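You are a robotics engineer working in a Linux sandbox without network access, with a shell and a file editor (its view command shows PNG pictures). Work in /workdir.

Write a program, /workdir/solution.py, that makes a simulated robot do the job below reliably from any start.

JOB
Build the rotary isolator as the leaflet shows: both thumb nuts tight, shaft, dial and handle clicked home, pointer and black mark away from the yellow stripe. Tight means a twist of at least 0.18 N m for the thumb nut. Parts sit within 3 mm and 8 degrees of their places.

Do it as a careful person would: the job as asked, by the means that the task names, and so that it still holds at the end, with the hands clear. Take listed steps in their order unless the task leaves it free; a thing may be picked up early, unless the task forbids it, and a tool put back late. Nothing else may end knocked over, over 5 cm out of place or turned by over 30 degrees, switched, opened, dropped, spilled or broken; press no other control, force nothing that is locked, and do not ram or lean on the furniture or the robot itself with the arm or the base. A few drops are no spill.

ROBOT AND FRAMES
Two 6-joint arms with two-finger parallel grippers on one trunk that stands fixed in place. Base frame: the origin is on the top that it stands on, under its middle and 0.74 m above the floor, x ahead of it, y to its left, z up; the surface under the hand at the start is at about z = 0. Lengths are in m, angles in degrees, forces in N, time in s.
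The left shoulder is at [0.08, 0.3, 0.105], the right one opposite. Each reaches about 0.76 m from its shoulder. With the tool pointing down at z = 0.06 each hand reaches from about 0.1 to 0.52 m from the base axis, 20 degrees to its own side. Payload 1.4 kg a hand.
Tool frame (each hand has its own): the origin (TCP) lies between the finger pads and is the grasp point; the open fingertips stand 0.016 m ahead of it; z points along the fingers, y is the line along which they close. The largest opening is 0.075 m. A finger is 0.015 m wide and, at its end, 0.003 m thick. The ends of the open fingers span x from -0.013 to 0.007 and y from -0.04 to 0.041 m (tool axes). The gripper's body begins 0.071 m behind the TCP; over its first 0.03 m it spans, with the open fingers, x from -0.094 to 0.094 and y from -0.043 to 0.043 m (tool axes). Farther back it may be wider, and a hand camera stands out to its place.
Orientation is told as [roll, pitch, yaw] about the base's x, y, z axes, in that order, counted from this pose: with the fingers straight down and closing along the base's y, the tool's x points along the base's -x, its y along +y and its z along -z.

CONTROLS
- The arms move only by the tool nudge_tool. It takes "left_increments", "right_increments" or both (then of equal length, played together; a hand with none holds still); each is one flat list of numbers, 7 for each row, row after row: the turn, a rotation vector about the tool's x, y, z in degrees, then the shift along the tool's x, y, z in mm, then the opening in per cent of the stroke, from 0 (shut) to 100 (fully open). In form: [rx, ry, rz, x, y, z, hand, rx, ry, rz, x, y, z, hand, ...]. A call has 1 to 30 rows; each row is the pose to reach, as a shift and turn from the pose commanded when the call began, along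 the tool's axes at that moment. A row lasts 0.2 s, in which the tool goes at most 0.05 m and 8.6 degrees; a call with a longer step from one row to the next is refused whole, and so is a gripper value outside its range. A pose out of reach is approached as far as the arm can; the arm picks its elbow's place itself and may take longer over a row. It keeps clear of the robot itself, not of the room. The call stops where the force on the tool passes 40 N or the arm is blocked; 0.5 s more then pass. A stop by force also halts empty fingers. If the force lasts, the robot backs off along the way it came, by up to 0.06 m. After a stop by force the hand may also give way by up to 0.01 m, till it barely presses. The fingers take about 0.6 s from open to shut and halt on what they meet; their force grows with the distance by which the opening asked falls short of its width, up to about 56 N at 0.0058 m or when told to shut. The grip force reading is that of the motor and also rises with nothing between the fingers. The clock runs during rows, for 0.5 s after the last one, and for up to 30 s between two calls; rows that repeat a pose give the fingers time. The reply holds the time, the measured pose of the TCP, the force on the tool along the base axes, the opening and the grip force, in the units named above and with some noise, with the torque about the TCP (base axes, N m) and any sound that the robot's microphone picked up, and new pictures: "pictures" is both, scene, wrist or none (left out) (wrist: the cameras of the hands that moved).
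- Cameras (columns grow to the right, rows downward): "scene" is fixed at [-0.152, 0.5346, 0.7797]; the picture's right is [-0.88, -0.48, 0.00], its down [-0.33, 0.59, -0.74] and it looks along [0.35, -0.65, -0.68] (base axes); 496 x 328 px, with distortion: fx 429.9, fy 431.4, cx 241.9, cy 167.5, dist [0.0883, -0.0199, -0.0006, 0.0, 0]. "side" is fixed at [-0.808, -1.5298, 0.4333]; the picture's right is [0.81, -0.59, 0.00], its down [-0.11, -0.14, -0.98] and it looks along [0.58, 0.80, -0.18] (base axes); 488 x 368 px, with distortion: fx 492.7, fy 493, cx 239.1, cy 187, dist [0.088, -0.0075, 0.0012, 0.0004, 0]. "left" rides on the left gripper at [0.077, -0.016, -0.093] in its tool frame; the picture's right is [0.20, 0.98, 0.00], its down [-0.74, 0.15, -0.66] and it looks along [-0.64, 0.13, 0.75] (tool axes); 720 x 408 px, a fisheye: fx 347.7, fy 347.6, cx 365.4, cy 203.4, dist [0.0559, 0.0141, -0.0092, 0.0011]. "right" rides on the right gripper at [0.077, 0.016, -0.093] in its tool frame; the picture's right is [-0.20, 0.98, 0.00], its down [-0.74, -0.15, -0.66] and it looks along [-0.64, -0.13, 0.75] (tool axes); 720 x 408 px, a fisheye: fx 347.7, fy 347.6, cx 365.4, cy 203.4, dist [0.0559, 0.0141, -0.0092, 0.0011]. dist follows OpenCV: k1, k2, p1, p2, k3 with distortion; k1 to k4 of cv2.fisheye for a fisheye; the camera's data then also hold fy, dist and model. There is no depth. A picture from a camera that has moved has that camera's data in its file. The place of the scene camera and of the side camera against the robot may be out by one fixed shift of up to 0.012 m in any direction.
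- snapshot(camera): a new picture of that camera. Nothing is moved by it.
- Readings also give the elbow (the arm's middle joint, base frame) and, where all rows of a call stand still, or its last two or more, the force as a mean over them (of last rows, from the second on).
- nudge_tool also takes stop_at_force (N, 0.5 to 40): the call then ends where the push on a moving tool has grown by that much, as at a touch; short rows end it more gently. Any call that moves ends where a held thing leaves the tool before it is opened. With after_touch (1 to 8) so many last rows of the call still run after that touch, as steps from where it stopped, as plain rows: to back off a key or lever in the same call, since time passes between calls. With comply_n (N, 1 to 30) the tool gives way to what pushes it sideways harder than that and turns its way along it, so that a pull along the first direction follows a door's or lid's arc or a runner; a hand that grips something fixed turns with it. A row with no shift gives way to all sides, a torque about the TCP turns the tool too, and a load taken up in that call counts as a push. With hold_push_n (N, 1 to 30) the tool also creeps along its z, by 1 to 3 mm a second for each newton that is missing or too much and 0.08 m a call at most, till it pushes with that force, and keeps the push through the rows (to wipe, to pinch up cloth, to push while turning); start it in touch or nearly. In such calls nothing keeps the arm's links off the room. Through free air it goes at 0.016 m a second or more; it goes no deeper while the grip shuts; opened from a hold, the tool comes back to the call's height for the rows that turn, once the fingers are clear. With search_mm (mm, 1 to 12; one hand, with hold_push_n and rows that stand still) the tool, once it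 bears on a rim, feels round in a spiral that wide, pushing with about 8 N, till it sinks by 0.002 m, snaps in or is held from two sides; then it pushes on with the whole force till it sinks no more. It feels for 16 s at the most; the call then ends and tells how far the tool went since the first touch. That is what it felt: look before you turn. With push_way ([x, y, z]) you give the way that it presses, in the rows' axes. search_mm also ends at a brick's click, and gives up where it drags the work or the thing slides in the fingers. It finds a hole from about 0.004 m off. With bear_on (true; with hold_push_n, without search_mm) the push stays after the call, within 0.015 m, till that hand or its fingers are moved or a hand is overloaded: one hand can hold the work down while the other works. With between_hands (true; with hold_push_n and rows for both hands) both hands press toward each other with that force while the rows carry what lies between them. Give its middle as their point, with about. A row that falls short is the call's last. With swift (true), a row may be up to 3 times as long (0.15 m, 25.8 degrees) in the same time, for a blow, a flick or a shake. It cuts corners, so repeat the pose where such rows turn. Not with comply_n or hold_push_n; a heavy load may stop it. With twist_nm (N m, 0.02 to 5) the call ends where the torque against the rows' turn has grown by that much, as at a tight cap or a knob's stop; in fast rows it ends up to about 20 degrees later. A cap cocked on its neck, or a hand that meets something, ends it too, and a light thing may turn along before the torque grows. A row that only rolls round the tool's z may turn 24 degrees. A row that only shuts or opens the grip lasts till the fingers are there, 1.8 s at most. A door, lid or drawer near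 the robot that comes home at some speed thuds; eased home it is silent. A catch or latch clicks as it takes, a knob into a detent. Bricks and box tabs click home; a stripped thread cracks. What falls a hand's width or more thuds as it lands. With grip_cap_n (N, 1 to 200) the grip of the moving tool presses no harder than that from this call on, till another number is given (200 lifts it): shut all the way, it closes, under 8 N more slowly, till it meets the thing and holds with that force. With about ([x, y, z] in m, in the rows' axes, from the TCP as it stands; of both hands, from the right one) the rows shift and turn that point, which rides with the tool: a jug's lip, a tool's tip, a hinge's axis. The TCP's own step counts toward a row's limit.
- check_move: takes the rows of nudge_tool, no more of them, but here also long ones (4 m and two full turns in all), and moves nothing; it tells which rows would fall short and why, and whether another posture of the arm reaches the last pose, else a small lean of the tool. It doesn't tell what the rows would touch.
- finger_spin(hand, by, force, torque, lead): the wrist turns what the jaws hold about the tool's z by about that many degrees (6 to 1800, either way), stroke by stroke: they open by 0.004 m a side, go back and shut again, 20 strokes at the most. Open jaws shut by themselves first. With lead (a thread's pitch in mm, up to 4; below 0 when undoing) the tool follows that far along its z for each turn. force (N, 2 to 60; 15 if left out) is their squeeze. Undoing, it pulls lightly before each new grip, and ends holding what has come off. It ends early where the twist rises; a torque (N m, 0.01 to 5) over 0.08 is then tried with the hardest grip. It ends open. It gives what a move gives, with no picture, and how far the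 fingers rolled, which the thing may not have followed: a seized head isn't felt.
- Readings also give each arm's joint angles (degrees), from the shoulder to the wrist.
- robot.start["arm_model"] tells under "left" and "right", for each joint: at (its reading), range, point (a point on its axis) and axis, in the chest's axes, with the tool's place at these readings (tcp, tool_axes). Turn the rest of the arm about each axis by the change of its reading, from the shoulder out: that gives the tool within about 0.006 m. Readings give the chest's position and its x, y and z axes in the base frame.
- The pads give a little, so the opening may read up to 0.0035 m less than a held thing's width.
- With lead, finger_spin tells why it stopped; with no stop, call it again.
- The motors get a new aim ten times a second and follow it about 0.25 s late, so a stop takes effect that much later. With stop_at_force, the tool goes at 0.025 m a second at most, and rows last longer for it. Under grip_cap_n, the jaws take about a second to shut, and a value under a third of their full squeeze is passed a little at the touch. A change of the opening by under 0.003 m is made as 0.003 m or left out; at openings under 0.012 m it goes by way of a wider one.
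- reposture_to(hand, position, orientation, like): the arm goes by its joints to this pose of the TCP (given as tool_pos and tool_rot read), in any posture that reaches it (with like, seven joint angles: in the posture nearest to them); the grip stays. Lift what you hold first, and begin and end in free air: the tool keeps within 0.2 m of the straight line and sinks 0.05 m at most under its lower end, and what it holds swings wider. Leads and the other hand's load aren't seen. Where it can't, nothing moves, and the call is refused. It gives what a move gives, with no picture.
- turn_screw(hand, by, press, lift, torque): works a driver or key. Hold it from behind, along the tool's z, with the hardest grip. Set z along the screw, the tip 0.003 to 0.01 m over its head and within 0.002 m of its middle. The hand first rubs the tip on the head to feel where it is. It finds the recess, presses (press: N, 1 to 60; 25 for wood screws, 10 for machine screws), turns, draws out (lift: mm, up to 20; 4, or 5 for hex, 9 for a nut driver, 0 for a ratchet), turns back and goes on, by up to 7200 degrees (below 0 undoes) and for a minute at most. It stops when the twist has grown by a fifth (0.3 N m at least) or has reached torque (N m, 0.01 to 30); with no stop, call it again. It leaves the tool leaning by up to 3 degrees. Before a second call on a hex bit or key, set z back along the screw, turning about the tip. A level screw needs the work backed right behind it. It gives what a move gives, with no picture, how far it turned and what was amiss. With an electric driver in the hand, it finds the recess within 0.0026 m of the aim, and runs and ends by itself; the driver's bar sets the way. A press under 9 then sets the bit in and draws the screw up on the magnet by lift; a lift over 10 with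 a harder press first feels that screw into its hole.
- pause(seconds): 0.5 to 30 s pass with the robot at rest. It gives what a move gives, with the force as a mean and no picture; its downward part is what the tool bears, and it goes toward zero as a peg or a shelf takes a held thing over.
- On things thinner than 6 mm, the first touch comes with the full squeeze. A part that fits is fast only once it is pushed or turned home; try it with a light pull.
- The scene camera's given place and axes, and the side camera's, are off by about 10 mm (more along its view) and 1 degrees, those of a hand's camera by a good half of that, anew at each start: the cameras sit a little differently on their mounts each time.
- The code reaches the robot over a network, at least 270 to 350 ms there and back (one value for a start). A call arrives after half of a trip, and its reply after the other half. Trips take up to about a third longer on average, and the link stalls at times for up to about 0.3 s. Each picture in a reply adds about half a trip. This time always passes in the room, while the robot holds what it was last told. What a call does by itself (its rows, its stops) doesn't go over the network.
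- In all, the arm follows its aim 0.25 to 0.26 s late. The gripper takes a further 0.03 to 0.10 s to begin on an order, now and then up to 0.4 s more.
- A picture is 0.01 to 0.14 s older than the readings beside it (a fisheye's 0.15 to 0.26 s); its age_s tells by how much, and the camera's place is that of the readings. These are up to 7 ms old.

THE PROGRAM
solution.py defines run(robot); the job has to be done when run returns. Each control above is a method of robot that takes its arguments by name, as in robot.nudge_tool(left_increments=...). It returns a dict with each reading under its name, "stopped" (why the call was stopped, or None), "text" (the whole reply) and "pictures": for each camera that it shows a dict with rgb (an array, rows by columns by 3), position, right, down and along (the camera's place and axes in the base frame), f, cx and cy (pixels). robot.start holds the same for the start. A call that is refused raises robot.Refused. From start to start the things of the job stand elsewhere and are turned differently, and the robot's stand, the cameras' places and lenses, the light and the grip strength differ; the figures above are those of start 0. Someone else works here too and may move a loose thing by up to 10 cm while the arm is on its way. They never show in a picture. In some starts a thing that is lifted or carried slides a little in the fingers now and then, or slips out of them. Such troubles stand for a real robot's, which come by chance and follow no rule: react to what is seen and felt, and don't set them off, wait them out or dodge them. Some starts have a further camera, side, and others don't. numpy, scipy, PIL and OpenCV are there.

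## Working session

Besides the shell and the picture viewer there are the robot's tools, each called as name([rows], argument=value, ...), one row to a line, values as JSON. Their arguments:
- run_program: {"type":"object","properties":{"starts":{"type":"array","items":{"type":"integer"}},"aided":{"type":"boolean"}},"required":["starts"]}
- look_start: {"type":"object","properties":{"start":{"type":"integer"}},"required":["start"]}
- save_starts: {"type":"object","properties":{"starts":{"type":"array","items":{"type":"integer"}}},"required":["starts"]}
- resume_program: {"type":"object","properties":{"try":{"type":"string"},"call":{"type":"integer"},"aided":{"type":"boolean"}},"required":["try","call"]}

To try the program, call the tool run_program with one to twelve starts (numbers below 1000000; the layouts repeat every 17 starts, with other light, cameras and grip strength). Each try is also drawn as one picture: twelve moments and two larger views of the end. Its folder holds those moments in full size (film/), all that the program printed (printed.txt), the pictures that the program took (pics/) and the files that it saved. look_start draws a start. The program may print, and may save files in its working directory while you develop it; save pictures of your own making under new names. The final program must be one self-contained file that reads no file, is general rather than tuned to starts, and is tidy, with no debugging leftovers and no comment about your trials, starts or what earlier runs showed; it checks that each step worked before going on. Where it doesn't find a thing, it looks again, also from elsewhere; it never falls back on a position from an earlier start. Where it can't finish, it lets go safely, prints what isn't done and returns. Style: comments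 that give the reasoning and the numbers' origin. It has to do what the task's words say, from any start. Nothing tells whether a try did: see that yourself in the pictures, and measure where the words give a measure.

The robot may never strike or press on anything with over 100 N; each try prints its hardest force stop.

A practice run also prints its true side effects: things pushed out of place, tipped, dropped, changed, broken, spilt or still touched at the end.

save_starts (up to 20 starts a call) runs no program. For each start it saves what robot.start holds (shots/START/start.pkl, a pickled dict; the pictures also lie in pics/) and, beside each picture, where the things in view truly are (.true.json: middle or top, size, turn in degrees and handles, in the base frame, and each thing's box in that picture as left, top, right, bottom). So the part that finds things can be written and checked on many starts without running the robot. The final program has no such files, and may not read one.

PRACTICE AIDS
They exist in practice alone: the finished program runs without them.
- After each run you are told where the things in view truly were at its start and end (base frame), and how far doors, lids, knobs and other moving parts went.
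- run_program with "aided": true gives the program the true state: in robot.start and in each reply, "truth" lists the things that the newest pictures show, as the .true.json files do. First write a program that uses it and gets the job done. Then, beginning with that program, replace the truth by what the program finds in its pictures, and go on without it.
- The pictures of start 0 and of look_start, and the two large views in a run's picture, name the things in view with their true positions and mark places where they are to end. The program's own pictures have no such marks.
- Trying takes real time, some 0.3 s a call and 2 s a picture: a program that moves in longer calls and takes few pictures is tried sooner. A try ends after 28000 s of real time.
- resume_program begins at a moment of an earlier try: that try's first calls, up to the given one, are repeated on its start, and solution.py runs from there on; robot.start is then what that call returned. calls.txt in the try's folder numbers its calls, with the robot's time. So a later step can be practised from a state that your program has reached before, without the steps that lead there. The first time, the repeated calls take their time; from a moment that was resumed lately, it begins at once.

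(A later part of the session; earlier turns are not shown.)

```bash
cd /workdir/dev; cat src/g_hands.py
```

```text
# --------------------------------------------------------------------------- picking and placing

PAD_POINTS = np.array([(x, 0, z) for x in np.linspace(-7, 6.5, 10) for z in np.linspace(-8, TIP_Z + 0.5, 25)])
SPARE = 16.0                                    # how much wider than a part the fingers come down
LET_GO = 4.5                                    # and how much wider they leave it


class Grip:
    """A way to hold a part: `held` is the tool's pose in the part's frame.  The camera's side of
    the hand faces `heading`, and the hand leans to that side by `lean`.  The pads cover the part
    from height `low` to `high`, with the middle of what they cover at `x`.  The hand comes to
    the pose `tool`; if that is `askew`, `aside` or `rolled`, the closing fingers set the part right.
    A part is set down from this grip as it `lands` against its upright pose."""

    def __init__(self, x, heading, lean, width, low, high, cost, askew=0, aside=0, rolled=0):
        turned = pose((np.pi, 0, 0)) @ pose((0, -lean * DEG, 0))
        pad = place(turned, PAD_POINTS)
        lift = low - pad[:, 2].min()
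        middle = pad[pad[:, 2] + lift < high, 0].mean()
        self.held = shift(x, yaw=heading * DEG) @ shift(-middle, 0, lift) @ turned
        self.tool = (shift(x, 0, low, (heading + askew) * DEG) @ pose((rolled * DEG, 0, 0))
                     @ shift(-middle, aside, lift - low) @ turned)
        self.width, self.low, self.rough = width, low, bool(askew or aside or rolled)
        self.opening, self.lands = min(width + SPARE, STROKE), pose()
        self.cost = cost + abs(lean) / 25 + abs(askew) / 20 + abs(aside) / 4 + abs(rolled) / 8
        self.key = (x, heading, lean, askew, aside, rolled)

    def narrow(self, shape):
        """Take the least opening that passes the part by 3.2 mm, with the lower fingertip at least
        2 mm over the table.  Returns whether there is one that leaves enough of the part to hold."""
        for self.opening in np.arange(STROKE, self.width + 6, -8.0)[::-1]:
            lift = max(2 - place(self.tool, hand_points(self.opening))[:, 2].min(), 0)
            tool = shift(z=lift) @ self.tool
            if hand_distance(place(invert(tool), shape.hull_points), self.opening).min() > 3.2:
                self.tool = tool
                return lift < 3
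        return False


def grips(headings, width, low, high, x=0.0, cost=0.0, leans=(0, 10, 20, 30, 45, -10, -20, -30), ways=((),)):
    return [Grip(x, heading, lean, width, low, high, cost, *way) for heading, lean, way in itertools.product(headings, leans, ways)]


# A deck is taken by an end block, since its floor is thin, and best with its length toward the
# camera.  The fingertips stay 3.5 mm or more over whatever the part rests on.  The steep leans
# are for parts that lie very near a shoulder or very far from it.
DECK_GRIPS = [g for s in (1, -1) for g in grips([90 + 90 * s], 56, 5, 16, 37 * s)
              + grips([90 - 90 * s], 56, 5, 16, 37 * s, cost=3)]
GRIPS = {
    "shaft": grips((0, 90, 180, 270), 7.6, 32, 94, leans=(0, 10, 20, 30, -10, -20)),
    "brown deck": DECK_GRIPS, "black deck": DECK_GRIPS, "grey deck": DECK_GRIPS,
    "end plate": grips((0, 180), 56, 3.5, 13) + [g for x in (-15, 15) for g in grips((0, 180), 56, 3.5, 13, x, 1.5)],
    "cam": grips((90, 270), 19, 3.5, 11) + grips((0, 180), 26, 3.5, 11, cost=0.5),
    "bridge": grips((90, 270), 36, 4.1, 9) + grips((90, 270), 36, 4.1, 9, leans=(25, 35, 40)) + grips((0, 180), 9, 4.1, 9),
    "nut": grips(range(0, 360, 30), 25.2, 3.8, 13, leans=(0, 15, 30, 45, -15, -30)),
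    "dial": grips((0, 90, 180, 270), 56, 15.5, 24),
    "handle": grips((90, 270), 12, 15, 29) + grips((45, 90, 135, 225, 270, 315), 38, 3.5, 12, cost=2)
    + grips((0, 180), 38, 3.5, 12, cost=1),
}


@functools.cache
def rough_grips(kind):
    """Further grips that do for bringing a part out of a corner."""
    def ways(headings, width, low, high, xs=(0,), askew=(0,), aside=(0,), rolled=(0,)):
        more = list(itertools.product(askew, aside, rolled))
        return [g for x in xs for g in grips(headings, width, low, high, x, 2, (-35, -25, -12, 0, 25, 42), more)]

    if kind == "shaft":
        found = ways((0, 90, 180, 270), 7.6, 32, 94, askew=(-30, -15, 15, 30))
    elif kind == "cam":
        found = [g for h in range(0, 360, 20) for g in ways([h], norm(np.array([26 * np.cos(h * DEG), 19 * np.sin(h * DEG)])),
                                                            3.5, 11, aside=(-14, 0, 14))]
    elif kind == "bridge":
        found = (ways((0, 180), 9, 3.3, 9, (-13, 0, 13), range(-60, 61, 15), rolled=(-15, 0, 15))
                 + ways((90, 270), 36, 3.6, 9))
    elif kind == "nut":
        found = ways(range(0, 360, 30), 25.2, 3.8, 13, aside=(-14, 0, 14))
    elif kind == "handle":
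        found = (ways(range(0, 360, 20), 38, 3.5, 12, aside=(-11, 0, 11))
                 + ways((90, 270), 12, 15, 29, askew=range(-45, 46, 15), rolled=(-15, 0, 15)))
    elif kind == "dial":
        found = ways((0, 90, 180, 270), 56, 14, 24, (-15, 0, 15), (-15, 0, 15))
    else:
        # The higher grips keep the fingertips over the base's plate, should a part lie beside it.
        found = (ways((0, 180), 56, 3.5, 5, (-39, 39), (-15, 0, 15)) + ways((0, 180), 56, 9.2, 13, (-15, 0, 15)) if kind == "end plate"
                 else [g for low in (5, 9.5) for g in ways((0, 180), 56, low, 16, (-39, 39), (-15, 0, 15))])
    return [g for g in found if g.narrow(SHAPES[kind])]


def righting_grips(bridge):
    """Grips on the ends of a bridge that has rolled over or lies wrongly in its slot.  It is set
    down with at most 28 degrees of its roll left, from which it falls upright; or else as it is."""
    found = []
    for left, cost in ((np.clip(bridge.roll, -28 * DEG, 28 * DEG), 0), (bridge.roll, 6)):
        for grip in (copy.copy(g) for g in GRIPS["bridge"] if g.width > BRIDGE_SIDE):
            grip.tool = grip.held = invert(rolled(bridge.roll)) @ grip.tool
            grip.lands, grip.cost = rolled(left), grip.cost + cost
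            grip.opening = grip.width + 7 if bridge.parent else grip.opening
            found.append(grip)
    return found


def raising_grips(shaft):
    """Grips across a fallen shaft, near its centre of mass.  With the hand leaning to its tip it
    can be stood up, the hand then leaning by the rest of a right angle; or else it is laid elsewhere."""
    way, found = shaft.pose[:3, 2], []
    lying = shift(-45) @ invert(shift(*shaft.pose[:2, 3], yaw=np.arctan2(way[1], way[0]))) @ shaft.pose
    for x, (lands, cost) in itertools.product((-12, 8, 25), ((pose(), 0), (lying, 6))):
        for grip in grips((0, 180), 7.6, 2.5, 11, x, cost, leans=(-35, -25, -12, 0, 12, 25, 35, 45)):
            grip.tool = grip.held = invert(lying) @ grip.tool
            grip.lands, grip.rough, grip.low = lands, True, shaft.shape.top - 15    # it is reached from low down
            found += [grip] * int((lands @ grip.held)[2, 2] < -0.4)
    return found


class Handler(Mover):
    """Takes parts from the table and sets them down."""

    def descents(self, arm, tools, rise, opening, needed, ignore=(), load=None, upright=False):
        """Cost of coming from `rise` away onto each of the tool poses, along the fingers or else
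        `upright`, with at least the `needed` gap to the things; infinite where that can't be done."""
        cost = np.zeros(len(tools))
        rise, opening = np.broadcast_arrays(rise, opening, cost)[:2]
        if len(tools) > LOT:
            return in_lots(lambda i: self.descents(arm, tools[i], rise[i], opening[i], needed, ignore, load, upright),
                           np.arange(len(tools)))
        q, back = arm.solve(tools)[0], rise[:, None] * (UP if upright else -tools[:, :3, 2])
        for share in (0, 1, 0.15, 0.4, 0.7):
            for width in np.unique(opening[np.isfinite(cost)]):
                i = np.flatnonzero(np.isfinite(cost) & (opening == width))
                at = pose(at=share * back[i]) @ tools[i]
                there, reached = arm.solve(at, q[i])
                # Leave the joints some play, for a closer look will shift the pose a little.
                play = np.minimum(there - arm.low, arm.high - there).min(1) / DEG
                cost[i[~reached | (play < 1)]] = np.inf
                keep = np.isfinite(cost[i])
                if keep.any():
                    i, at, there, play = i[keep], at[keep], there[keep], play[keep]
                    room = self.room_gap(arm, there, width, load, parked=True)
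                    near = self.things_gap(at, width, ignore, load) - needed
                    floor = place(at, BODY_POINTS)[..., 2].min(1) - 8
                    worst = np.minimum(np.minimum(room, near), floor)
                    cost[i] += np.where(worst < 0, np.inf, 0.6 / (1 + np.abs(worst) / 2) + 0.6 / play
                                        + 1 / (1 + (room / 6) ** 2))
        return cost

    @staticmethod
    def rise_for(thing, grip):
        return thing.shape.top - grip.low + 22

    def grip_costs(self, arm, thing, places, choice, loaded=False):
        """Cost of each grip (columns) on the thing if it stood at each of the places (rows)."""
        tools = (places[:, None] @ np.array([g.lands @ g.held if loaded else g.tool for g in choice])).reshape(-1, 4, 4)
        rise, opening, own = np.tile([(self.rise_for(thing, g), g.opening, g.cost) for g in choice], (len(places), 1)).T
        needed = 0.0 if thing.parent is self.base else 3.0
        return (self.descents(arm, tools, rise, opening, needed, [thing]) + own).reshape(len(places), -1)

    def best_grips(self, arm, thing, choice, added=0.0, count=1):
        """The cheapest grips on a thing where it lies, each with its cost.  A grip that has
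        failed on this thing costs more, and so do those from the same side."""
        costs = self.grip_costs(arm, thing, thing.world[None], choice)[0] + added
        costs += [sum(1.5 + 2 * (key == g.key) for side, key in thing.tried if (side, key[1]) == (arm.side, g.key[1]))
                  for g in choice]
        return [(costs[i], choice[i]) for i in np.argsort(costs)[:count] if costs[i] < np.inf]

    def travel(self, arm, goal, **options):
        """Go by a free route to a pose of the tool, and take a picture there."""
        self.rest(self.other(arm))
        q, reached = arm.approach(goal)
        corners = (self.route(arm, q, search=200) or self.route(arm, q, 7.0, 200)) if reached else None
        if corners is None:
            raise NoWay(f"the {arm.side} arm finds no free way")
        return self.follow_route(arm, corners, look=True, **options)

    def slide(self, arm, goal, step=8.0, **options):
        """Go straight to a pose of the tool, by `step` a row."""
        path = arm.line(goal, step)
        if path is None:
            raise Trouble(f"the {arm.side} arm is at the end of its reach")
        return self.step(arm, path, **options)

    def settle(self, arm, goal, points, within, tries=4):
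        """Work off what friction leaves of a move, till these points of the tool's frame are
        sideways within so many millimetres of where they are at the goal."""
        for attempt in range(tries + 1):
            off = norm((place(arm.tool, points) - place(goal, points)) * [1, 1, 0.4]).max()
            self.log("settle", None, None, off, untwist(invert(goal) @ arm.tool) * [1, 1, 1, 57, 57, 57])
            if off < within or attempt == tries or arm.bears:
                return off
            self.step(arm, arm.between(arm.q, arm.eased(arm.solve(goal, arm.q)[0]), pace=0.2), still=1)

    def lose(self, thing):
        """Note that a thing is not where it was thought to be."""
        for arm in self.arms:
            if arm.held is thing:
                arm.held = None
        thing.last, thing.parent, thing.pose = thing.world[:3, 3], None, None

    def confirm(self, arm, picture, thing):
        """Make sure of a loose thing in a picture from just above it."""
        self.refind(arm, picture, thing, (6, 6, 0), (0, 0, 10))
        if thing.kind == "bridge" and self.allow_for_roll(arm, picture, thing):
            raise Trouble("the bridge does not lie as it should")
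        if thing not in self.fits:
            self.lose(thing)
            raise Trouble(f"the {thing.kind} is no longer where it was seen")

    def hover(self, arm, thing, grip):
        """Bring the open fingers over a part and make sure of it, and of the way down to it."""
        if arm.opening > grip.opening + 3:
            self.step(arm, arm.q[None], still=2, opening=grip.opening)
        for _ in range(3):
            aimed = thing.world
            above = aimed @ grip.tool @ shift(z=-self.rise_for(thing, grip))
            self.confirm(arm, self.travel(arm, above, opening=grip.opening), thing)
            if self.grip_costs(arm, thing, thing.world[None], [grip])[0, 0] == np.inf:
                break
            change = untwist(invert(aimed) @ thing.world)
            if norm(change[:3]) < 8 and norm(change[3:]) < 8 * DEG:
                if self.allowed(arm, [arm.q, arm.solve(thing.world @ grip.tool, arm.q)[0]]):
                    return
                break
        raise Trouble(f"the {thing.kind} can't be taken from this side")

    def pick(self, arm, thing, grip):
        """Take a part from the table, coming and going along the fingers."""
        rise = self.rise_for(thing, grip)
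        tips = np.array([[0, s * grip.width / 2, TIP_Z] for s in (1, -1)])

        def goal(back=0.0):
            return thing.world @ grip.tool @ shift(z=-back)

        thing.tried.append((arm.side, grip.key))
        self.hover(arm, thing, grip)
        # Half way down the picture is sharper, and the fingers still stand over the part.
        self.slide(arm, goal(rise - 16), still=1)
        self.settle(arm, goal(rise - 16), tips, 1.5, tries=1)
        self.confirm(arm, self.look(arm), thing)
        self.slide(arm, goal(1.0), step=6.0, still=1)
        if self.settle(arm, goal(), tips, 0.7, tries=3) > 2.5:
            raise Trouble(f"the fingers don't get down round the {thing.kind}")
        self.step(arm, arm.q[None], still=5, opening=0.0)
        self.log("shut", None, None, arm.opening, arm.reply[f"{arm.side}_grip_force"])
        if not grip.width - 4.5 < arm.opening < grip.width + 2.5:
            self.step(arm, arm.q[None], still=4, opening=grip.opening)
            self.slide(arm, goal(rise))
            self.belief.loosen(thing, "pose", np.diag(spreads((4, 4, 0), (0, 0, 8)) ** 2))
            raise Trouble(f"the fingers did not close on the {thing.kind} as they should")
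        # The closing fingers centre the part and turn it square to them.
        off, thing.taken_from = untwist(invert(arm.tool) @ thing.world @ grip.tool), thing.world
        self.put(thing, arm, twist(off * [1, 0, 1, 0, 1, 0]) @ invert(grip.held), (0.7, 0.4, 0.7), (0.7, 1.0, 1.5))
        if grip.rough:
            self.belief.loosen(thing, "pose", np.diag(spreads((3, 3, 1.5), (4, 4, 12)) ** 2))
        arm.held, arm.width, arm.grip, arm.tries, thing.grade = thing, arm.opening, grip, 0, 1.0
        self.slide(arm, arm.tool @ shift(z=-max(rise - 10, 26)), look=True)
        self.check_load(arm)

    def check_load(self, arm, seen=True):
        """Make sure that a part is still in the fingers, and that the last picture showed it."""
        thing = arm.held
        if arm.opening < arm.width - 3:
            self.lose(thing)
            raise Trouble(f"the {thing.kind} slipped out of the fingers")
        self.log("held", None, None, untwist(thing.pose) * [1, 1, 1, 57.3, 57.3, 57.3])
        if seen and thing not in self.fits:
            raise Trouble(f"the {thing.kind} can't be made out in the fingers")

    def let_go(self, arm, away, parent, at, mm, degrees):
        """Open a little, note where the part stays, and go straight away; returns a picture."""
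        thing, arm.held = arm.held, None
        self.put(thing, parent, at, mm, degrees)
        thing.left_at = at
        self.step(arm, arm.q[None], still=3, opening=arm.width + 1.5 + LET_GO)
        return self.slide(arm, pose(at=away) @ arm.tool, look=True)

    def sink(self, arm, goal, step):
        """Lower a part straight to a pose of the tool, or till it bears on something.  Friction
        may leave the arm short with no force on it, and it is then aimed lower; it may also feign
        a touch, so the arm goes on after a stop, and with a higher limit if it got nowhere."""
        path, lower, limit = arm.line(goal, step), 0.0, 14
        if path is None:
            raise Trouble(f"the {arm.side} arm is at the end of its reach")
        while path is not None:
            before = arm.tool[2, 3]
            ran = arm.play(path, still=1, pressing=True, stop_at_force=limit)
            self.log("sink", None, None, arm.tool[:3, 3] - goal[:3, 3], arm.force, str(arm.reply["stopped"])[:20])
            self.check_load(arm, seen=False)
            lower += 1.5 * ran
            limit += 5 * (not ran and before - arm.tool[2, 3] < 2)
            if arm.bears or arm.tool[2, 3] < goal[2, 3] + 1 or lower > 5 or limit > 25:
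                return
            path = arm.solve(shift(z=-lower) @ goal, arm.q)[0][None] if ran else arm.line(goal, step)

    def set_down(self, arm, at):
        """Stand the held part on the table; by touch from higher up, if it can't be made out.
        If no way leads to the place, it goes back where it was taken."""
        thing = arm.held

        def goal(back):
            return at @ invert(thing.pose) @ shift(z=-back)

        try:
            self.travel(arm, goal(45 if thing.misses else 24))
            thing.tried = []
        except NoWay:
            at = thing.taken_from
            self.travel(arm, goal(24))
        self.check_load(arm, seen=False)
        if not thing.misses:
            self.slide(arm, goal(5), step=5.0, still=1)
            self.settle(arm, goal(5), place(thing.pose, thing.shape.corners), 1.5, tries=2)
        self.sink(arm, goal(-1), 1.5)
        stands = shift(*thing.world[:2, 3], yaw=yaw_of(thing.world))
        away = -(thing.shape.top - max(arm.grip.low - 30, 0) + 20) * arm.tool[:3, 2]
        self.confirm(arm, self.let_go(arm, away, None, stands, (2, 2, 0.15), (0.1, 0.1, 3)), thing)

    def free_places(self, thing, count=500):
        """Poses on the bare table before the robot, with room for the fingers round the thing."""
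        cells = CHART[self.table]
        reach = np.min([norm(cells - a.shoulder) for a in self.arms], axis=0)
        cells = cells[(reach < 480) & (reach > 170) & (norm(cells) > 160) & (cells[:, 0] > 90)]
        places = pose(np.outer(self.random.uniform(-np.pi, np.pi, count), UP), self.random.choice(cells, count))
        corners = place(places, thing.shape.ring)
        room = np.minimum(FIXTURES.distance(corners + UP).min(1),
                          -(corners[..., :2] @ self.fences[:, :2].T + self.fences[:, 2]).max((1, 2)))
        if self.leaflet is not None:
            room = np.minimum(room, LEAFLET.distance(place(invert(self.leaflet), corners + UP)).min(1))
        for other in self.found():
            if other is not thing:
                room = np.minimum(room, self.part_gap(invert(other.world) @ places, thing.shape, other.shape))
        return places[room > 22 + 40 * (thing.kind == "shaft" and thing.world[2, 2] < 0.5)]

    def move_over(self, thing, taker, wanted):
        """Bring a part to a place where the taker gets it by one of the `wanted` grips (with
        their costs), or failing that nearer to the base."""
        places = self.free_places(thing)
        after = 50 + norm(places[:, :3, 3] - self.base.world[:3, 3]) / 10
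        after = np.minimum(after, (self.grip_costs(taker, thing, places, list(wanted)) + list(wanted.values())).min(1))
        after += norm(places[:, :3, 3] - thing.world[:3, 3]) / 400
        places, after = places[np.argsort(after)], np.sort(after)

        def ways_to_take(choice, count):
            return [(cost, arm, g) for arm in self.arms for cost, g in self.best_grips(arm, thing, choice, count=count)]

        if isinstance(thing.parent, Arm):
            low = place(invert(thing.pose), PAD_POINTS)[:, 2].min()
            # A part that has swivelled in the fingers may have to be set down on an edge.
            options = []
            for tip in (0, 8, -8, 16, -16):
                grip = Grip(0, 0, 0, thing.parent.width + 1.5, low, low + 99, 0)
                grip.held, grip.lands = invert(thing.pose), thing.parent.grip.lands @ pose(tip * DEG * thing.pose[1, :3])
                grip.lands[2, 3] -= place(grip.lands, thing.shape.corners)[:, 2].min()
                options.append((abs(tip), thing.parent, grip))
        elif thing.kind == "bridge" and (thing.toppled or thing.parent):
            options = ways_to_take(righting_grips(thing), 40)
        elif thing.toppled:
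            options = ways_to_take(raising_grips(thing), 40)
        else:
            options = ways_to_take(GRIPS[thing.kind], 5)
            if min((o[0] for o in options), default=np.inf) > 6:
                options += ways_to_take(rough_grips(thing.kind), 5)
        best = (np.inf,)
        for cost, arm, grip in sorted(options, key=lambda o: o[0]):
            if len(places) and cost + after[0] < best[0]:
                total = cost + after + self.grip_costs(arm, thing, places, [grip], loaded=True)[:, 0]
                if total.min() < best[0]:
                    best = total.min(), arm, grip, places[total.argmin()]
        if best[0] == np.inf:
            raise Trouble(f"no hand can get at the {thing.kind}")
        _, arm, grip, at = best
        self.log("move", None, None, thing.kind, arm.side, grip.key, best[0], at[:2, 3], yaw_of(at) / DEG)
        if arm.held is not thing:
            self.pick(arm, thing, grip)
        self.set_down(arm, at @ grip.lands)
```

```bash
cd /workdir/runs; ls | tail -5; tail -30 046*/printed.txt | cut -c1-220; cd /workdir/dev; cat src/j_run.py
```

```text
043_start86
044_start86
045_start86
046_start86
fake2
shaft: the right arm was stopped: stopped in row 14 (right hand): the held thing left the tool; the commanded pose is now the measured one
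orkdir/dev/sol.py", line 1767, in descents
    q, back = arm.solve(tools)[0], rise[:, None] * (UP if upright else -tools[:, :3, 2])
              ~~~~~~~~~^^^^^^^
  File "/workdir/dev/sol.py", line 458, in solve
    q = self.descend_on(goals, q, 8)[0]
        ~~~~~~~~~~~~~~~^^^^^^^^^^^^^
  File "/workdir/dev/sol.py", line 439, in descend_on
    if np.abs(miss).max() < 0.02:
       ~~~~~~~~~~~~~~~~^^
    return umr_maximum(a, axis, None, out, keepdims, initial, where)
ValueError: zero-size array to reduction operation maximum which has no identity

done 0 cpu 16 wall 70 MB 407


# --------------------------------------------------------------------------- the run

class Job(Tightener):
    """Takes the leaflet's steps in order and tries a step anew after a mishap."""

    ATTEMPTS = 16

    def retreat(self, arm):
        """Let go of whatever is fixed, and rise straight till the hand and its load are clear.
        A mishap at the loose base may have shifted that."""
        if self.base.pose is not None and norm(arm.tool[:3, 3] - self.base.middle) < 130:
            self.belief.loosen(self.base, "pose", np.diag(spreads((2.5, 2.5, 0), (0, 0, 2)) ** 2))
        if arm.held is None and arm.command == 0:
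            arm.play(arm.q[None], still=3, opening=arm.opening + 10)
        if arm.held is not None and arm.opening < arm.width - 3:
            self.lose(arm.held)
        tools = pose(at=np.outer(np.arange(0, 140, 10), UP)) @ arm.tool
        gaps = self.things_gap(tools, arm.opening, (), arm.held and (arm.held.shape, arm.held.pose))
        for tool in tools[np.argmax(gaps >= min(8, gaps.max())):0:-1]:
            path = arm.line(tool, 6.0)
            if path is not None and self.room_gap(arm, path, arm.opening).min() > -3:
                arm.play(path, still=1)
                break

    def persist(self, name, action):
        """Do something; after a mishap, get clear and try it anew."""
        for attempt in range(self.ATTEMPTS):
            try:
                self.log("STEP", None, None, name, attempt)
                for arm in self.arms if attempt else []:
                    self.retreat(arm)
                return action()
            except (Trouble, self.robot.Refused, np.linalg.LinAlgError) as trouble:
                print(f"{name}: {trouble}"[:160])
                self.log("TROUBLE", None, None, str(trouble))
        raise Trouble(f"{self.ATTEMPTS} tries at the {name} failed")

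    def carry_out(self, step):
        """Take a step of the leaflet, or what is left of it.  A nut that has gone 3 mm down its
        thread can't have left its stud, and must not be pulled at."""
        self.take_stock()
        if step.thing is None:
            self.fit(self.fitter, step, self.fetch(step))
        if step.kind != "nut" or step.thing.pose[2, 3] > step.seat[2, 3] - 3:
            self.inspect(self.fitter, step)
        if step.kind == "nut":
            self.tighten(self.fitter, step.thing)

    def wind_up(self):
        """Put down whatever is still held, and take the hands away."""
        for arm in self.arms:
            try:
                self.retreat(arm)
                if arm.held is not None:
                    self.move_over(arm.held, arm, {GRIPS[arm.held.kind][0]: 0.0})
                self.rest(arm)
            except (Trouble, self.robot.Refused) as trouble:
                print(f"The {arm.side} hand is not put away: {trouble}")


def run(robot):
    job = Job(robot)
    to_do = list(job.steps)
    try:
        job.persist("survey", job.explore)
        while to_do:
            job.persist(to_do[0].kind, lambda: job.carry_out(to_do[0]))
            to_do.pop(0)
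    except (Trouble, robot.Refused) as trouble:
        print(f"Stopped, because {trouble}. Not done: {', '.join(step.kind for step in to_do)}.")
    job.wind_up()
    if not to_do:
        print("The isolator is built.")
```

```bash
cd /workdir/dev; cat src/e_world.py
```

```text
# --------------------------------------------------------------------------- what is where

class Belief:
    """A Kalman filter over the arms' errors and the things' poses.  The values stay with their
    owners; a pose is corrected by a twist in its own frame."""

    def __init__(self):
        self.covariance, self.slots = np.zeros((0, 0)), {}

    def add(self, owner, name, spread):
        size = len(self.covariance)
        self.slots[owner, name] = np.arange(size, size + len(spread))
        self.covariance = np.pad(self.covariance, (0, len(spread)))
        self.loosen(owner, name, np.diag(spread ** 2))

    def loosen(self, owner, name, more, keep=1.0):
        """Keep this share of what ties a value down, and add to its uncertainty."""
        slots = self.slots[owner, name]
        self.covariance[slots] *= keep
        self.covariance[:, slots] *= keep
        self.covariance[np.ix_(slots, slots)] += more

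    def turn(self, owner, name, by):
        """Tell a pose's uncertainty anew after its frame has been turned."""
        slots, change = self.slots[owner, name], adjoint(invert(by))
        self.covariance[slots] = change @ self.covariance[slots]
        self.covariance[:, slots] = self.covariance[:, slots] @ change.T

    def rates(self, parts):
        """A measurement's dependence on all values, from its dependence on some."""
        out = np.zeros((6, len(self.covariance)))
        for key, block in parts.items():
            out[:, self.slots[key]] = block
        return out

    def spread_of(self, rates):
        return rates @ self.covariance @ rates.T

    def surprise(self, rates, offset, noise):
        return offset @ np.linalg.solve(self.spread_of(rates) + noise, offset)

    def correct(self, rates, offset, noise):
        gain = np.linalg.solve(self.spread_of(rates) + noise, rates @ self.covariance).T
        self.covariance -= gain @ rates @ self.covariance
        self.covariance = (self.covariance + self.covariance.T) / 2
        change = gain @ offset
        for (owner, name), slots in self.slots.items():
            value = getattr(owner, name)
            if value is not None:
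                setattr(owner, name, value + change[slots] if value.ndim == 1 else value @ twist(change[slots]))


class Thing:
    """A part or an obstacle.  Its pose counts from its parent: the table (None), the arm that
    holds it, or the base that it is built onto.  A thing not found has no pose."""

    def __init__(self, kind, shape, at=None):
        self.kind, self.shape, self.pose = kind, shape, at
        self.parent, self.seen, self.misses, self.tried, self.sought = None, 0, 0, [], False
        self.last = np.zeros(3)                 # where it was before it went missing
        self.taken_from = self.left_at = None   # its pose when it was last picked up, and let go
        self.grade = 1.0                        # of the last fit that was believed

    @property
    def world(self):
        if self.parent is None:
            return self.pose
        return (self.parent.tool if isinstance(self.parent, Arm) else self.parent.world) @ self.pose

    @property
    def roll(self):
        """How far a bridge lies rolled over; less than 12 degrees is an error of sight."""
        angle = np.arctan2(self.pose[2, 1], self.pose[2, 2])
        return angle * (self.kind == "bridge" and abs(angle) > 12 * DEG)

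    @property
    def toppled(self):
        return bool(self.roll) or self.pose[2, 2] < 0.5

    @property
    def middle(self):
        return place(self.world, self.shape.middle[None])[0]


def upright_spread(at, mm, degrees):
    """Covariance of a pose whose spreads are told along the world's axes."""
    axes = np.kron(np.eye(2), at[:3, :3].T)
    return axes @ np.diag(spreads(mm, degrees) ** 2) @ axes.T


def match(sight, expected, covariance, start=None):
    """Fit a shape whose pose is only roughly known.  Its outline is first slid over the picture,
    at each size and turn that the covariance allows and that would move it by some pixels."""
    start = expected if start is None else start
    points, pixels, _ = sight.outline(start)
    root = np.linalg.cholesky(covariance)
    moves = np.stack([sight.rates(start, points, pixels, way) @ root for way in np.eye(2)])
    drift = moves.mean(1, keepdims=True)
    _, warps, ways = np.linalg.svd((moves - drift).reshape(-1, 6) / len(pixels) ** 0.5, full_matrices=False)
    counts = np.minimum(warps[:3] // 1.2, (4, 2, 1))
    reach = 3 + 3 * norm(drift).max()
    tries = []
    for amounts in itertools.product(*(np.arange(-n, n + 1) * 2.4 / (n + 0.5) for n in counts)):
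        view = start @ twist(root @ (np.array(amounts) @ ways[:3]))
        was, now = (place(v, sight.shape.points[sight.edges]).mean(0) for v in (start, view))
        tries.append(sight.slide(pose(at=was * norm(now) / norm(was) - now) @ view, reach))
    tries.sort(key=lambda t: -t[0])
    return max((Fit(sight, view, expected, 2 * covariance) for _, view in tries[:2]), key=lambda f: f.merit)


PARTS = ["base", "shaft", "brown deck", "black deck", "grey deck", "end plate", "dial", "handle",
         "cam", "cam", "cam", "bridge", "bridge", "bridge", "nut", "nut"]
# By how much a part may be turned about its upright axis and still be the same.
PERIOD = {"shaft": np.pi, "cam": np.pi, "bridge": np.pi, "end plate": np.pi, "nut": np.pi / 6}
# Turns that leave a part's outline the same, so that only its marks (the shaft: its foot) tell them apart.
LIKE_TURNS = {"base": 2, "brown deck": 2, "black deck": 2, "grey deck": 2, "handle": 2, "dial": 4, "shaft": 4}
# What a search goes by: a part's main paint, the height of that paint and its narrow width.
PAINT = {"base": ("blue", 6, 90), "shaft": ("white", 5, 20), "brown deck": ("brown", 10, 56),
         "black deck": ("black", 10, 56), "grey deck": ("grey", 10, 56), "end plate": ("white", 6, 56),
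         "dial": ("orange", 24, 56), "handle": ("red", 15, 38), "cam": ("white", 8, 19),
         "bridge": ("copper", 6, 10), "nut": ("black", 9, 26)}
GOOD_FIT = 0.55                                 # true fits have a merit of 0.6 to 0.95

CELL = 3.0                                      # the chart of the table
CHART = np.stack(np.meshgrid(np.arange(-200, 800, CELL), np.arange(-850, 700, CELL), [0.0]), -1)[:, :, 0]
FINGER_OUTLINE_OPENING = 70.0


class World:
    """What the hand cameras have found out about the things, the table and the arms."""

    def __init__(self, robot):
        self.arms = [Arm(robot, "right"), Arm(robot, "left")]
        self.things = [Thing(kind, SHAPES[kind]) for kind in PARTS]
        self.base, self.leaflet, self.surveyed = self.things[0], None, False
        self.fits, self.fits_before = {}, {}    # the things that the last two pictures showed
        self.belief, self.glimpses, self.fences = Belief(), [], np.zeros((0, 3))
        self.table = np.zeros(CHART.shape[:2], bool)
        for arm in self.arms:
            # Readings are 2 to 6 degrees and some millimetres off, the camera 6 mm and half a degree.
            self.belief.add(arm, "errors", np.r_[[2.5 * DEG] * 6, 0.004, 0.004, 0.012, 0.012, spreads(8, 1.2)])
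            self.belief.add(arm, "mount", spreads((4.5, 4.5, 7), 0.45))
            self.belief.add(arm, "rest", spreads(*self.REST))
        for thing in self.things:
            self.belief.add(thing, "pose", spreads(1, 1))

    REST = (1.1, 0.32)                          # mm and degrees that the error model leaves over

    def put(self, thing, parent, at, mm, degrees):
        """Give a thing a new parent and pose, known this well along the parent's axes."""
        thing.parent, thing.pose, thing.misses = parent, at, 0
        self.belief.loosen(thing, "pose", upright_spread(at, mm, degrees), keep=0)

    def put_on_table(self, thing, at, mm, degrees):
        """A part stands flat on the table; one that has fallen over may rest on another's edge."""
        height, tilt = (0.15, 0.1) if at[2, 2] > 0.5 else (2.0, 3.0)
        self.put(thing, None, at, (mm, mm, height), (tilt, tilt, degrees))

    def found(self):
        return [t for t in self.things if t.pose is not None and not (t.parent is self.base and self.base.pose is None)]

    def missing(self):
        return [t for t in self.things if t.pose is None]

    # ---- following known things

    def expect(self, arm, thing):
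        """A thing's pose in the arm's camera, and how that depends on the filter's values."""
        in_hand = thing.pose if thing.parent is arm else invert(arm.tool) @ thing.world
        view = invert(arm.mount) @ in_hand
        parts = {(thing, "pose"): np.eye(6), (arm, "mount"): -adjoint(invert(view))}
        if thing.parent is not arm:
            parts[arm, "rest"] = -adjoint(invert(in_hand))
            parts[arm, "errors"] = parts[arm, "rest"] @ arm.sensitivity()
        if thing.parent is self.base:
            parts[self.base, "pose"] = adjoint(invert(thing.pose))
        return view, self.belief.rates(parts)

    def cover(self, arm, but=None, grow=0.4):
        """A test of which points of the camera's frame the fingers or other things hide."""
        camera = arm.tool @ arm.mount
        others = [(t.shape, invert(t.world) @ camera) for t in self.found() if t is not but] + [(FIXTURES, camera)]
        if self.leaflet is not None:
            others.append((LEAFLET, invert(self.leaflet) @ camera))

        def hidden(points):
            out = fingers_hide(arm.mount[:3, 3], place(arm.mount, points), arm.opening, 1.0)
            rays = points / norm(points)[:, None]
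            for shape, into in others:
                middle = (shape.middle - into[:3, 3]) @ into[:3, :3]
                near = np.flatnonzero(~out & (middle @ middle - (rays @ middle) ** 2 < (shape.radius + 2) ** 2))
                if len(near):
                    # Ending the sight lines short keeps things that only touch from hiding each other.
                    ends = points[near] - 4 * grow * rays[near]
                    out[near] = shape.hides(into[:3, 3], place(into, ends), grow)
            return out
        return hidden

    def take_in(self, arm, data):
        """Use a new picture: let the arm's leftover error fade with the way moved, learn the
        camera's mount from the fingers, and correct every known thing in view."""
        picture = Picture(data)
        kept = np.exp(-norm(arm.q - arm.q_looked) / 0.8) * 0.99
        bent = GIVE * max(norm(arm.force - arm.force_looked) - 5, 0)
        arm.rest, arm.q_looked, arm.force_looked = twist(untwist(arm.rest) * kept), arm.q, arm.force
        self.belief.loosen(arm, "rest", np.diag(spreads(bent, bent / 3) ** 2))
        self.belief.loosen(arm, "rest", np.diag(spreads(*self.REST) ** 2) * (1 - kept ** 2), kept)
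        if arm.finger_fits < 2 and arm.opening > FINGER_OUTLINE_OPENING:
            self.find_mount(arm, picture)
        if arm.held is not None:
            self.allow_for_slide(arm, picture)
        self.fits, self.fits_before = {}, self.fits
        for thing in sorted(self.found(), key=lambda t: (t.parent is not arm, -t.shape.radius)):
            if thing.parent is arm or not isinstance(thing.parent, Arm):
                self.follow(arm, picture, thing)
        arm.sure_looks += any(thing is not arm.held for thing in self.fits)
        return picture

    def find_mount(self, arm, picture):
        view = invert(arm.mount)
        rates = self.belief.rates({(arm, "mount"): -adjoint(arm.mount)})
        sight = Sight(picture, FingerOutline(arm.opening), view, lambda p: np.zeros(len(p), bool))
        fit = match(sight, view, self.belief.spread_of(rates))
        self.log("fingers", arm.side, fit)
        if fit.edge_merit > 0.5:
            self.belief.correct(rates, fit.offset, fit.noise)
            arm.finger_fits += 1

    def measure(self, arm, picture, thing):
        """Fit a thing about where the picture should show it.  Returns the fit and whether a bad
        one would tell that the thing is gone; no fit if too little of the thing is in view."""
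        view, rates = self.expect(arm, thing)
        middle = place(view, thing.shape.middle[None])[0]
        if norm(middle) > 520 or middle[2] < 0:
            return None, False
        sight = Sight(picture, thing.shape, view, self.cover(arm, thing))
        if len(sight.edges) < 25 or sight.share < (0.2 if thing.parent or thing is self.base else 0.55):
            return None, False
        doubt = self.belief.spread_of(rates) + np.diag(spreads(0.2, 0.3) ** 2)
        return match(sight, view, doubt), sight.share > 0.6 and np.trace(doubt[:3, :3]) < 12 ** 2

    def follow(self, arm, picture, thing):
        fit, telling = self.measure(arm, picture, thing)
        if fit is None:
            return
        turn = self.better_turn(thing, fit)
        if turn:
            thing.pose = thing.pose @ shift(yaw=turn)
            self.belief.turn(thing, "pose", shift(yaw=turn))
        view, rates = self.expect(arm, thing)
        if turn:
            fit = Fit(fit.sight, fit.view @ shift(yaw=turn), view, 2 * self.belief.spread_of(rates))
        surprise = self.belief.surprise(rates, fit.offset, fit.noise) if fit.merit else np.inf
        self.log(thing.kind, arm.side, fit, surprise, fit.sight.share if fit.merit else 0)
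        # In shadow, edges and marks are fainter.  That is allowed for with a part that is known to
        # be there: one in the fingers or on the base, or one that the picture before showed.
        good = fit.merit > GOOD_FIT + 0.06 and fit.edge_merit > 0.45
        if thing.parent or thing in self.fits_before and not good:
            good = fit.grade > GOOD_FIT and fit.edge_merit > 0.4
        if good and surprise < 45:
            self.belief.correct(rates, fit.offset, fit.noise)
            self.fits[thing], thing.misses, thing.grade = fit, 0, fit.grade
            thing.seen += 1
        elif telling or thing is arm.held:
            thing.misses += 1

    def allow_for_slide(self, arm, picture):
        """A held part that fits worse than before may have slid down between the pads and
        swivelled.  If it fits clearly better so, it is expected there from now on."""
        thing, was, misses = arm.held, arm.held.pose, arm.held.misses

        def state(bonus=0.0):
            fit = self.measure(arm, picture, thing)[0]
            return bonus + (fit.grade if fit else 0), thing.pose, self.belief.covariance.copy()

        # A bridge has so few edges that some wrong pose nearly always fits them a little better.
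        states = [state(bonus=0.1 if thing.kind == "bridge" else 0.05)]
        if states[0][0] < max(thing.grade - 0.04, GOOD_FIT + 0.07):
            for slide in np.arange(0, min(thing.shape.top, 45), 9):
                self.put(thing, arm, pose(at=-slide * arm.tool[2, :3] * [1, 0, 1]) @ was, (3, 0.5, 3.5), (1.5, 8, 3))
                states.append(state())
            self.log("slides", None, None, [s[0] for s in states])
        (_, thing.pose, self.belief.covariance), thing.misses = max(states, key=lambda s: s[0]), misses

    def allow_for_roll(self, arm, picture, thing):
        """A bridge that fell may lie on a side, and one let go on its slot's rim may lean there.
        Its rivets tell; where they don't show, it has rolled away from the camera.  Returns
        whether it is found to lie otherwise than was thought."""
        was, roll, in_slot = thing.pose, thing.roll, thing.parent is self.base
        stand = thing.left_at if in_slot else shift(*thing.middle[:2], yaw=yaw_of(was))

        def state(bonus):
            fit, merit = self.measure(arm, picture, thing)[0], 0.0
            if fit and fit.merit:
                strayed = norm((fit.view - fit.expected)[:3, 3])
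                merit = fit.grade + 0.5 * (fit.mark_merit if fit.sight.shows_marks else 0.55) - (strayed / 12) ** 2
            return bonus + merit, thing.pose, self.belief.covariance.copy()

        # A true fit comes to 1.2 or more with the rivets in view, and to about 1.05 without.
        states = [state(bonus=0.08)]
        for angle in np.arange(-90, 91, 15 if in_slot else 90) * DEG if states[0][0] < 1.25 else ():
            if not (roll and 5 * DEG < abs(angle - roll) < 35 * DEG):       # too alike to be told apart
                self.put(thing, thing.parent, stand @ rolled(angle), (1.3, 1.3, 0.4), (0.1, 0.1, 2))
                states.append(state(bonus=-0.04 * abs(angle)))
        self.log("rolls", None, None, [s[0] for s in states])
        _, thing.pose, self.belief.covariance = max(states[:1] + [s for s in states if s[0] > 0.9], key=lambda s: s[0])
        if thing.pose is not was:
            self.follow(arm, picture, thing)
        return abs(thing.roll - roll) > 12 * DEG

    @staticmethod
    def better_turn(thing, fit):
        """The turn of a loose part, if any, at which its marks fit clearly better."""
        count = LIKE_TURNS.get(thing.kind, 1)
        if thing.parent is not None or count == 1 or fit.edge_merit < 0.45:
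            return 0
        merits, plain = [], thing.kind == "shaft"
        for k in range(count):
            view = fit.view @ shift(yaw=k * 2 * np.pi / count)
            sight = Sight(fit.sight.picture, thing.shape, view, fit.sight.hidden)
            edges, _, marks = sight.merits(view, np.zeros((1, 2), int))
            merits.append(edges[0] + marks[0] if sight.shows_marks or plain else np.nan)
        if np.isnan(merits[0]) or np.nanmax(merits) < merits[0] + (0.06 if plain else 0.2):
            return 0
        return np.nanargmax(merits) * 2 * np.pi / count

    def refind(self, arm, picture, thing, mm, degrees):
        """Try a thing that a picture did not confirm once more, as if it had shifted this far."""
        if thing not in self.fits:
            before = self.belief.covariance.copy()
            self.belief.loosen(thing, "pose", upright_spread(thing.pose, mm, degrees))
            self.follow(arm, picture, thing)
            if thing not in self.fits:
                self.belief.covariance = before
        return thing in self.fits

    # ---- finding things

    def charted(self, arm, camera, z=0.0):
        """Pixels of the chart's cells at this height, and which of them the camera has in view."""
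        points = place(invert(camera), CHART + [0, 0, z])
        pixels, reach = arm.lens.project(points), norm(points)
        return pixels, arm.lens.shows(pixels) & (reach < 650) & (camera[2, 3] > 0.42 * reach)

    def finger_mask(self, arm):
        mask = np.zeros(arm.lens.size[::-1], np.uint8)
        for corners, side in itertools.product(FINGER.corner_sets, (1, -1)):
            points = place(invert(arm.mount), (corners + [0, arm.opening / 2, 0]) * [1, side, 1])
            cv2.fillConvexPoly(mask, cv2.convexHull(arm.lens.project(points).astype(np.int32)), 1)
        return cv2.dilate(mask, np.ones((13, 13)))

    def leads(self, arm, picture, kind):
        """Places on the table where a patch of the kind's paint lies, ringed by bare table."""
        paint, height, width = PAINT[kind]
        pixels, shown = self.charted(arm, arm.tool @ arm.mount, height)
        shown &= sample(self.finger_mask(arm), pixels, cv2.INTER_NEAREST) == 0
        likeness = picture.likeness(paint)
        if kind == "base":
            likeness = np.maximum(likeness, 0.6 * picture.likeness("black"))
        patch = cv2.GaussianBlur(sample(likeness.astype(np.float32), pixels) * shown, (0, 0), 0.33 * width / CELL)
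        bare = np.where(shown, sample(picture.table.astype(np.float32), pixels), np.float32(0.5))
        size = np.ptp(SHAPES[kind].corners[:, :2], axis=0).max() / CELL
        ring = cv2.GaussianBlur(bare, (0, 0), size)
        merit = patch * np.minimum(ring / 0.55, 1) ** 2
        shown &= norm(CHART - (arm.tool @ arm.mount)[:3, 3]) < 520
        rows, columns = np.nonzero((merit == cv2.dilate(merit, np.ones((int(size), int(size))))) & (merit > 0.2) & shown)
        spots = CHART[rows, columns][np.argsort(-merit[rows, columns])]
        return spots[self.vacant(spots)][:6]

    def vacant(self, spots):
        """Which spots on the table nothing known stands on."""
        known = [(t.shape, t.world) for t in self.found() if not isinstance(t.parent, Arm)] + [(LEAFLET, self.leaflet)]
        return np.all([np.ones(len(spots))] + [shape.distance(place(invert(at), spots + 3 * UP)) > 6
                                               for shape, at in known if at is not None], axis=0)

    @staticmethod
    def credit(fit):
        """How likely a fit is a part, above 1 for a true one.  Bare table has to show round its
        outline, as it doesn't round a piece of another part or a drawing on the leaflet."""
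        if fit.edge_merit < 0.5 or fit.body_merit < 0.42:
            return 0.0
        picture, back = fit.sight.picture, invert(fit.view)
        _, pixels, normals = fit.sight.outline(fit.view)
        beside = np.vstack([pixels + 3.5 * normals, pixels - 3.5 * normals])
        beside = beside[~fit.sight.shape.hides(back[:3, 3], place(back, 2000 * picture.lens.rays(beside)))]
        bare = sample(picture.table.astype(np.float32), beside[None]).mean() if len(beside) else 0.0
        return fit.merit + 0.5 * min(bare, 0.85) - 0.25 * max(0.9 - fit.sight.share, 0)

    @staticmethod
    def shows_bar(picture, view):
        """Whether something lies all along a fallen shaft, whose steel has no colour of its own."""
        pixels = picture.lens.project(place(view, np.outer(np.arange(10, 90, 2), UP)))
        return sample(picture.table.astype(np.float32), pixels[None]).mean() < 0.2

    def try_at(self, arm, picture, thing, spot):
        """Best fit of a thing standing about at the spot, at any turn; returns fit and pose.
        The tall shaft falls over if it is dropped, and its foot or its middle may then be there."""
        into, hidden = invert(arm.tool @ arm.mount), self.cover(arm, thing)
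        period, step = PERIOD.get(thing.kind, 2 * np.pi), 12 * DEG if thing.shape.radius > 35 else 15 * DEG
        reach = (6 + 0.3 * thing.shape.radius) * arm.lens.focal[0] / norm(place(into, spot[None])[0])
        stances, tries = [shift(yaw=yaw) for yaw in np.arange(0, period - 1e-6, step)], []
        if thing.kind == "shaft" and self.surveyed:
            stances += [shift(yaw=yaw * DEG) @ shift(-x) @ fallen_shaft(quarter)
                        for yaw in range(0, 360, 6) for x in (3, 50) for quarter in (0, 1)]
        for at in shift(*spot[:2]) @ np.array(stances):
            sight = Sight(picture, thing.shape, into @ at, hidden, most=200)
            if sight.share > 0.6 and len(sight.edges) > 20:
                tries.append((*sight.slide(into @ at, reach), at))
        results = []
        for merit, view, at in sorted(tries, key=lambda t: -t[0])[:3]:
            if merit > 0.3:
                foot, eye = (invert(into) @ view)[:3, 3], invert(into)[:3, 3]
                at[:2, 3] = (foot - (foot - eye) * (foot[2] - at[2, 3]) / (foot[2] - eye[2]))[:2]
                self.put_on_table(thing, at, 4, 7)
                view, rates = self.expect(arm, thing)
                sight = Sight(picture, thing.shape, view, hidden)
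                if len(sight.edges) > 20:
                    # The lead came from this very picture, so only size and tilt are in doubt.
                    sure = self.belief.spread_of(rates)
                    across = np.c_[np.cross(view[:3, :3].T @ view[:3, 3] / norm(view[:3, 3]), np.eye(3)), np.zeros((3, 3))]
                    sure -= sure @ across.T @ np.linalg.solve(across @ sure @ across.T + 16 * np.eye(3), across @ sure)
                    fit = match(sight, view, sure)
                    if fit.merit and (at[2, 2] > 0.5 or self.shows_bar(picture, fit.view)):
                        results.append((fit, at))
        thing.pose = None
        return max(results, key=lambda r: r[0].merit, default=(None, None))

    def search(self, arm, picture):
        """Look in a picture for the things that are missing.  Where several kinds would fit one
        spot, the likeliest takes it."""
        finds = []
        for kind, thing in {t.kind: t for t in self.missing()}.items():
            for spot in self.leads(arm, picture, kind):
                fit, at = self.try_at(arm, picture, thing, spot)
                if fit is not None:
                    # What is built onto the base hides some of it.
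                    allowance = 0.15 * any(t.parent is thing for t in self.things)
                    finds.append((self.credit(fit) + allowance, kind, fit, at))
                    self.log("new " + kind, arm.side, fit, finds[-1][0], spot=spot)
        for credit, kind, fit, at in sorted(finds, key=lambda find: -find[0]):
            thing = next((t for t in self.missing() if t.kind == kind), None)
            if credit > 1 and thing is not None and self.vacant(at[None, :3, 3])[0]:
                self.put_on_table(thing, at, 60, 30)
                view, rates = self.expect(arm, thing)
                self.belief.correct(rates, untwist(invert(view) @ fit.expected @ twist(fit.offset)), fit.noise)
                self.fits[thing], thing.seen, thing.sought = fit, 1, False
                if norm(thing.pose[:3, 3] - thing.last) > 15:
                    thing.tried = []

    def glimpse(self, arm, picture, anew=True):
        """Chart a picture's bare table; while the calibration is young, all earlier ones anew."""
        clear = self.finger_mask(arm) == 0
        self.glimpses.append((arm, arm.q, (clear * (1 + picture.table)).astype(np.uint8)))
        if anew:
            self.table, self.viewed = np.zeros((2,) + CHART.shape[:2], bool)
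        for arm, q, mask in self.glimpses[0 if anew else -1:]:
            pixels, shown = self.charted(arm, arm.tool_at(q) @ invert(arm.rest) @ arm.mount)
            state = sample(mask, pixels, cv2.INTER_NEAREST) * shown
            self.viewed |= state > 0
            self.table |= cv2.morphologyEx((state == 2).astype(np.uint8), cv2.MORPH_OPEN, np.ones((9, 9))) > 0
        # The table is convex.  Beyond its edges walls and cupboards may rise, so the edges are
        # fences, except those behind the robot.  The arms have room where they stand, seen or not.
        stands = [oval(width, sides=8) + at[:2] for a in self.arms for at, width in ((a.shoulder, 300), (a.home_tool[:3, 3], 120))]
        hull = ConvexHull(np.vstack([CHART[self.table][:, :2]] + stands))
        self.fences = hull.equations[hull.equations[:, 0] > -0.35]
        self.on_table = (CHART[::2, ::2, :2] @ hull.equations[:, :2].T + hull.equations[:, 2]).max(2) < -15

    def find_leaflet(self):
        """The leaflet is a 420 mm front edge with bare table before it and none behind."""
        covered = (self.viewed & ~self.table)[::2, ::2] & self.on_table
        chart = covered.astype(np.float32) - self.table[::2, ::2]
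        x, y = np.meshgrid(*[np.arange(-45, 46) * 2 * CELL] * 2)
        best = (0.0,)
        for yaw in np.arange(-180, 180, 2) * DEG:
            u, v = x * np.cos(yaw) + y * np.sin(yaw), y * np.cos(yaw) - x * np.sin(yaw)
            behind = (np.abs(u) < 210) & (v > 0) & (v < 70)
            before = (np.abs(u) < 250) & (v < 0) & (v > -40)
            beside = (np.abs(u) > 210) & (np.abs(u) < 260) & (v > 0) & (v < 25)
            template = (behind / behind.sum() - (before | beside) / (before | beside).sum()).astype(np.float32)
            merit = cv2.filter2D(chart, -1, template, borderType=cv2.BORDER_CONSTANT)
            row, column = np.unravel_index(merit.argmax(), merit.shape)
            best = max(best, (merit[row, column], *CHART[2 * row, 2 * column, :2], yaw))
        self.log("leaflet", None, None, best)
        if best[0] > 1.1:                       # 2 is a perfect match, and 1 one side of it
            self.leaflet = shift(best[1], best[2], yaw=best[3])

    def log(self, *a, **k):
        pass
```

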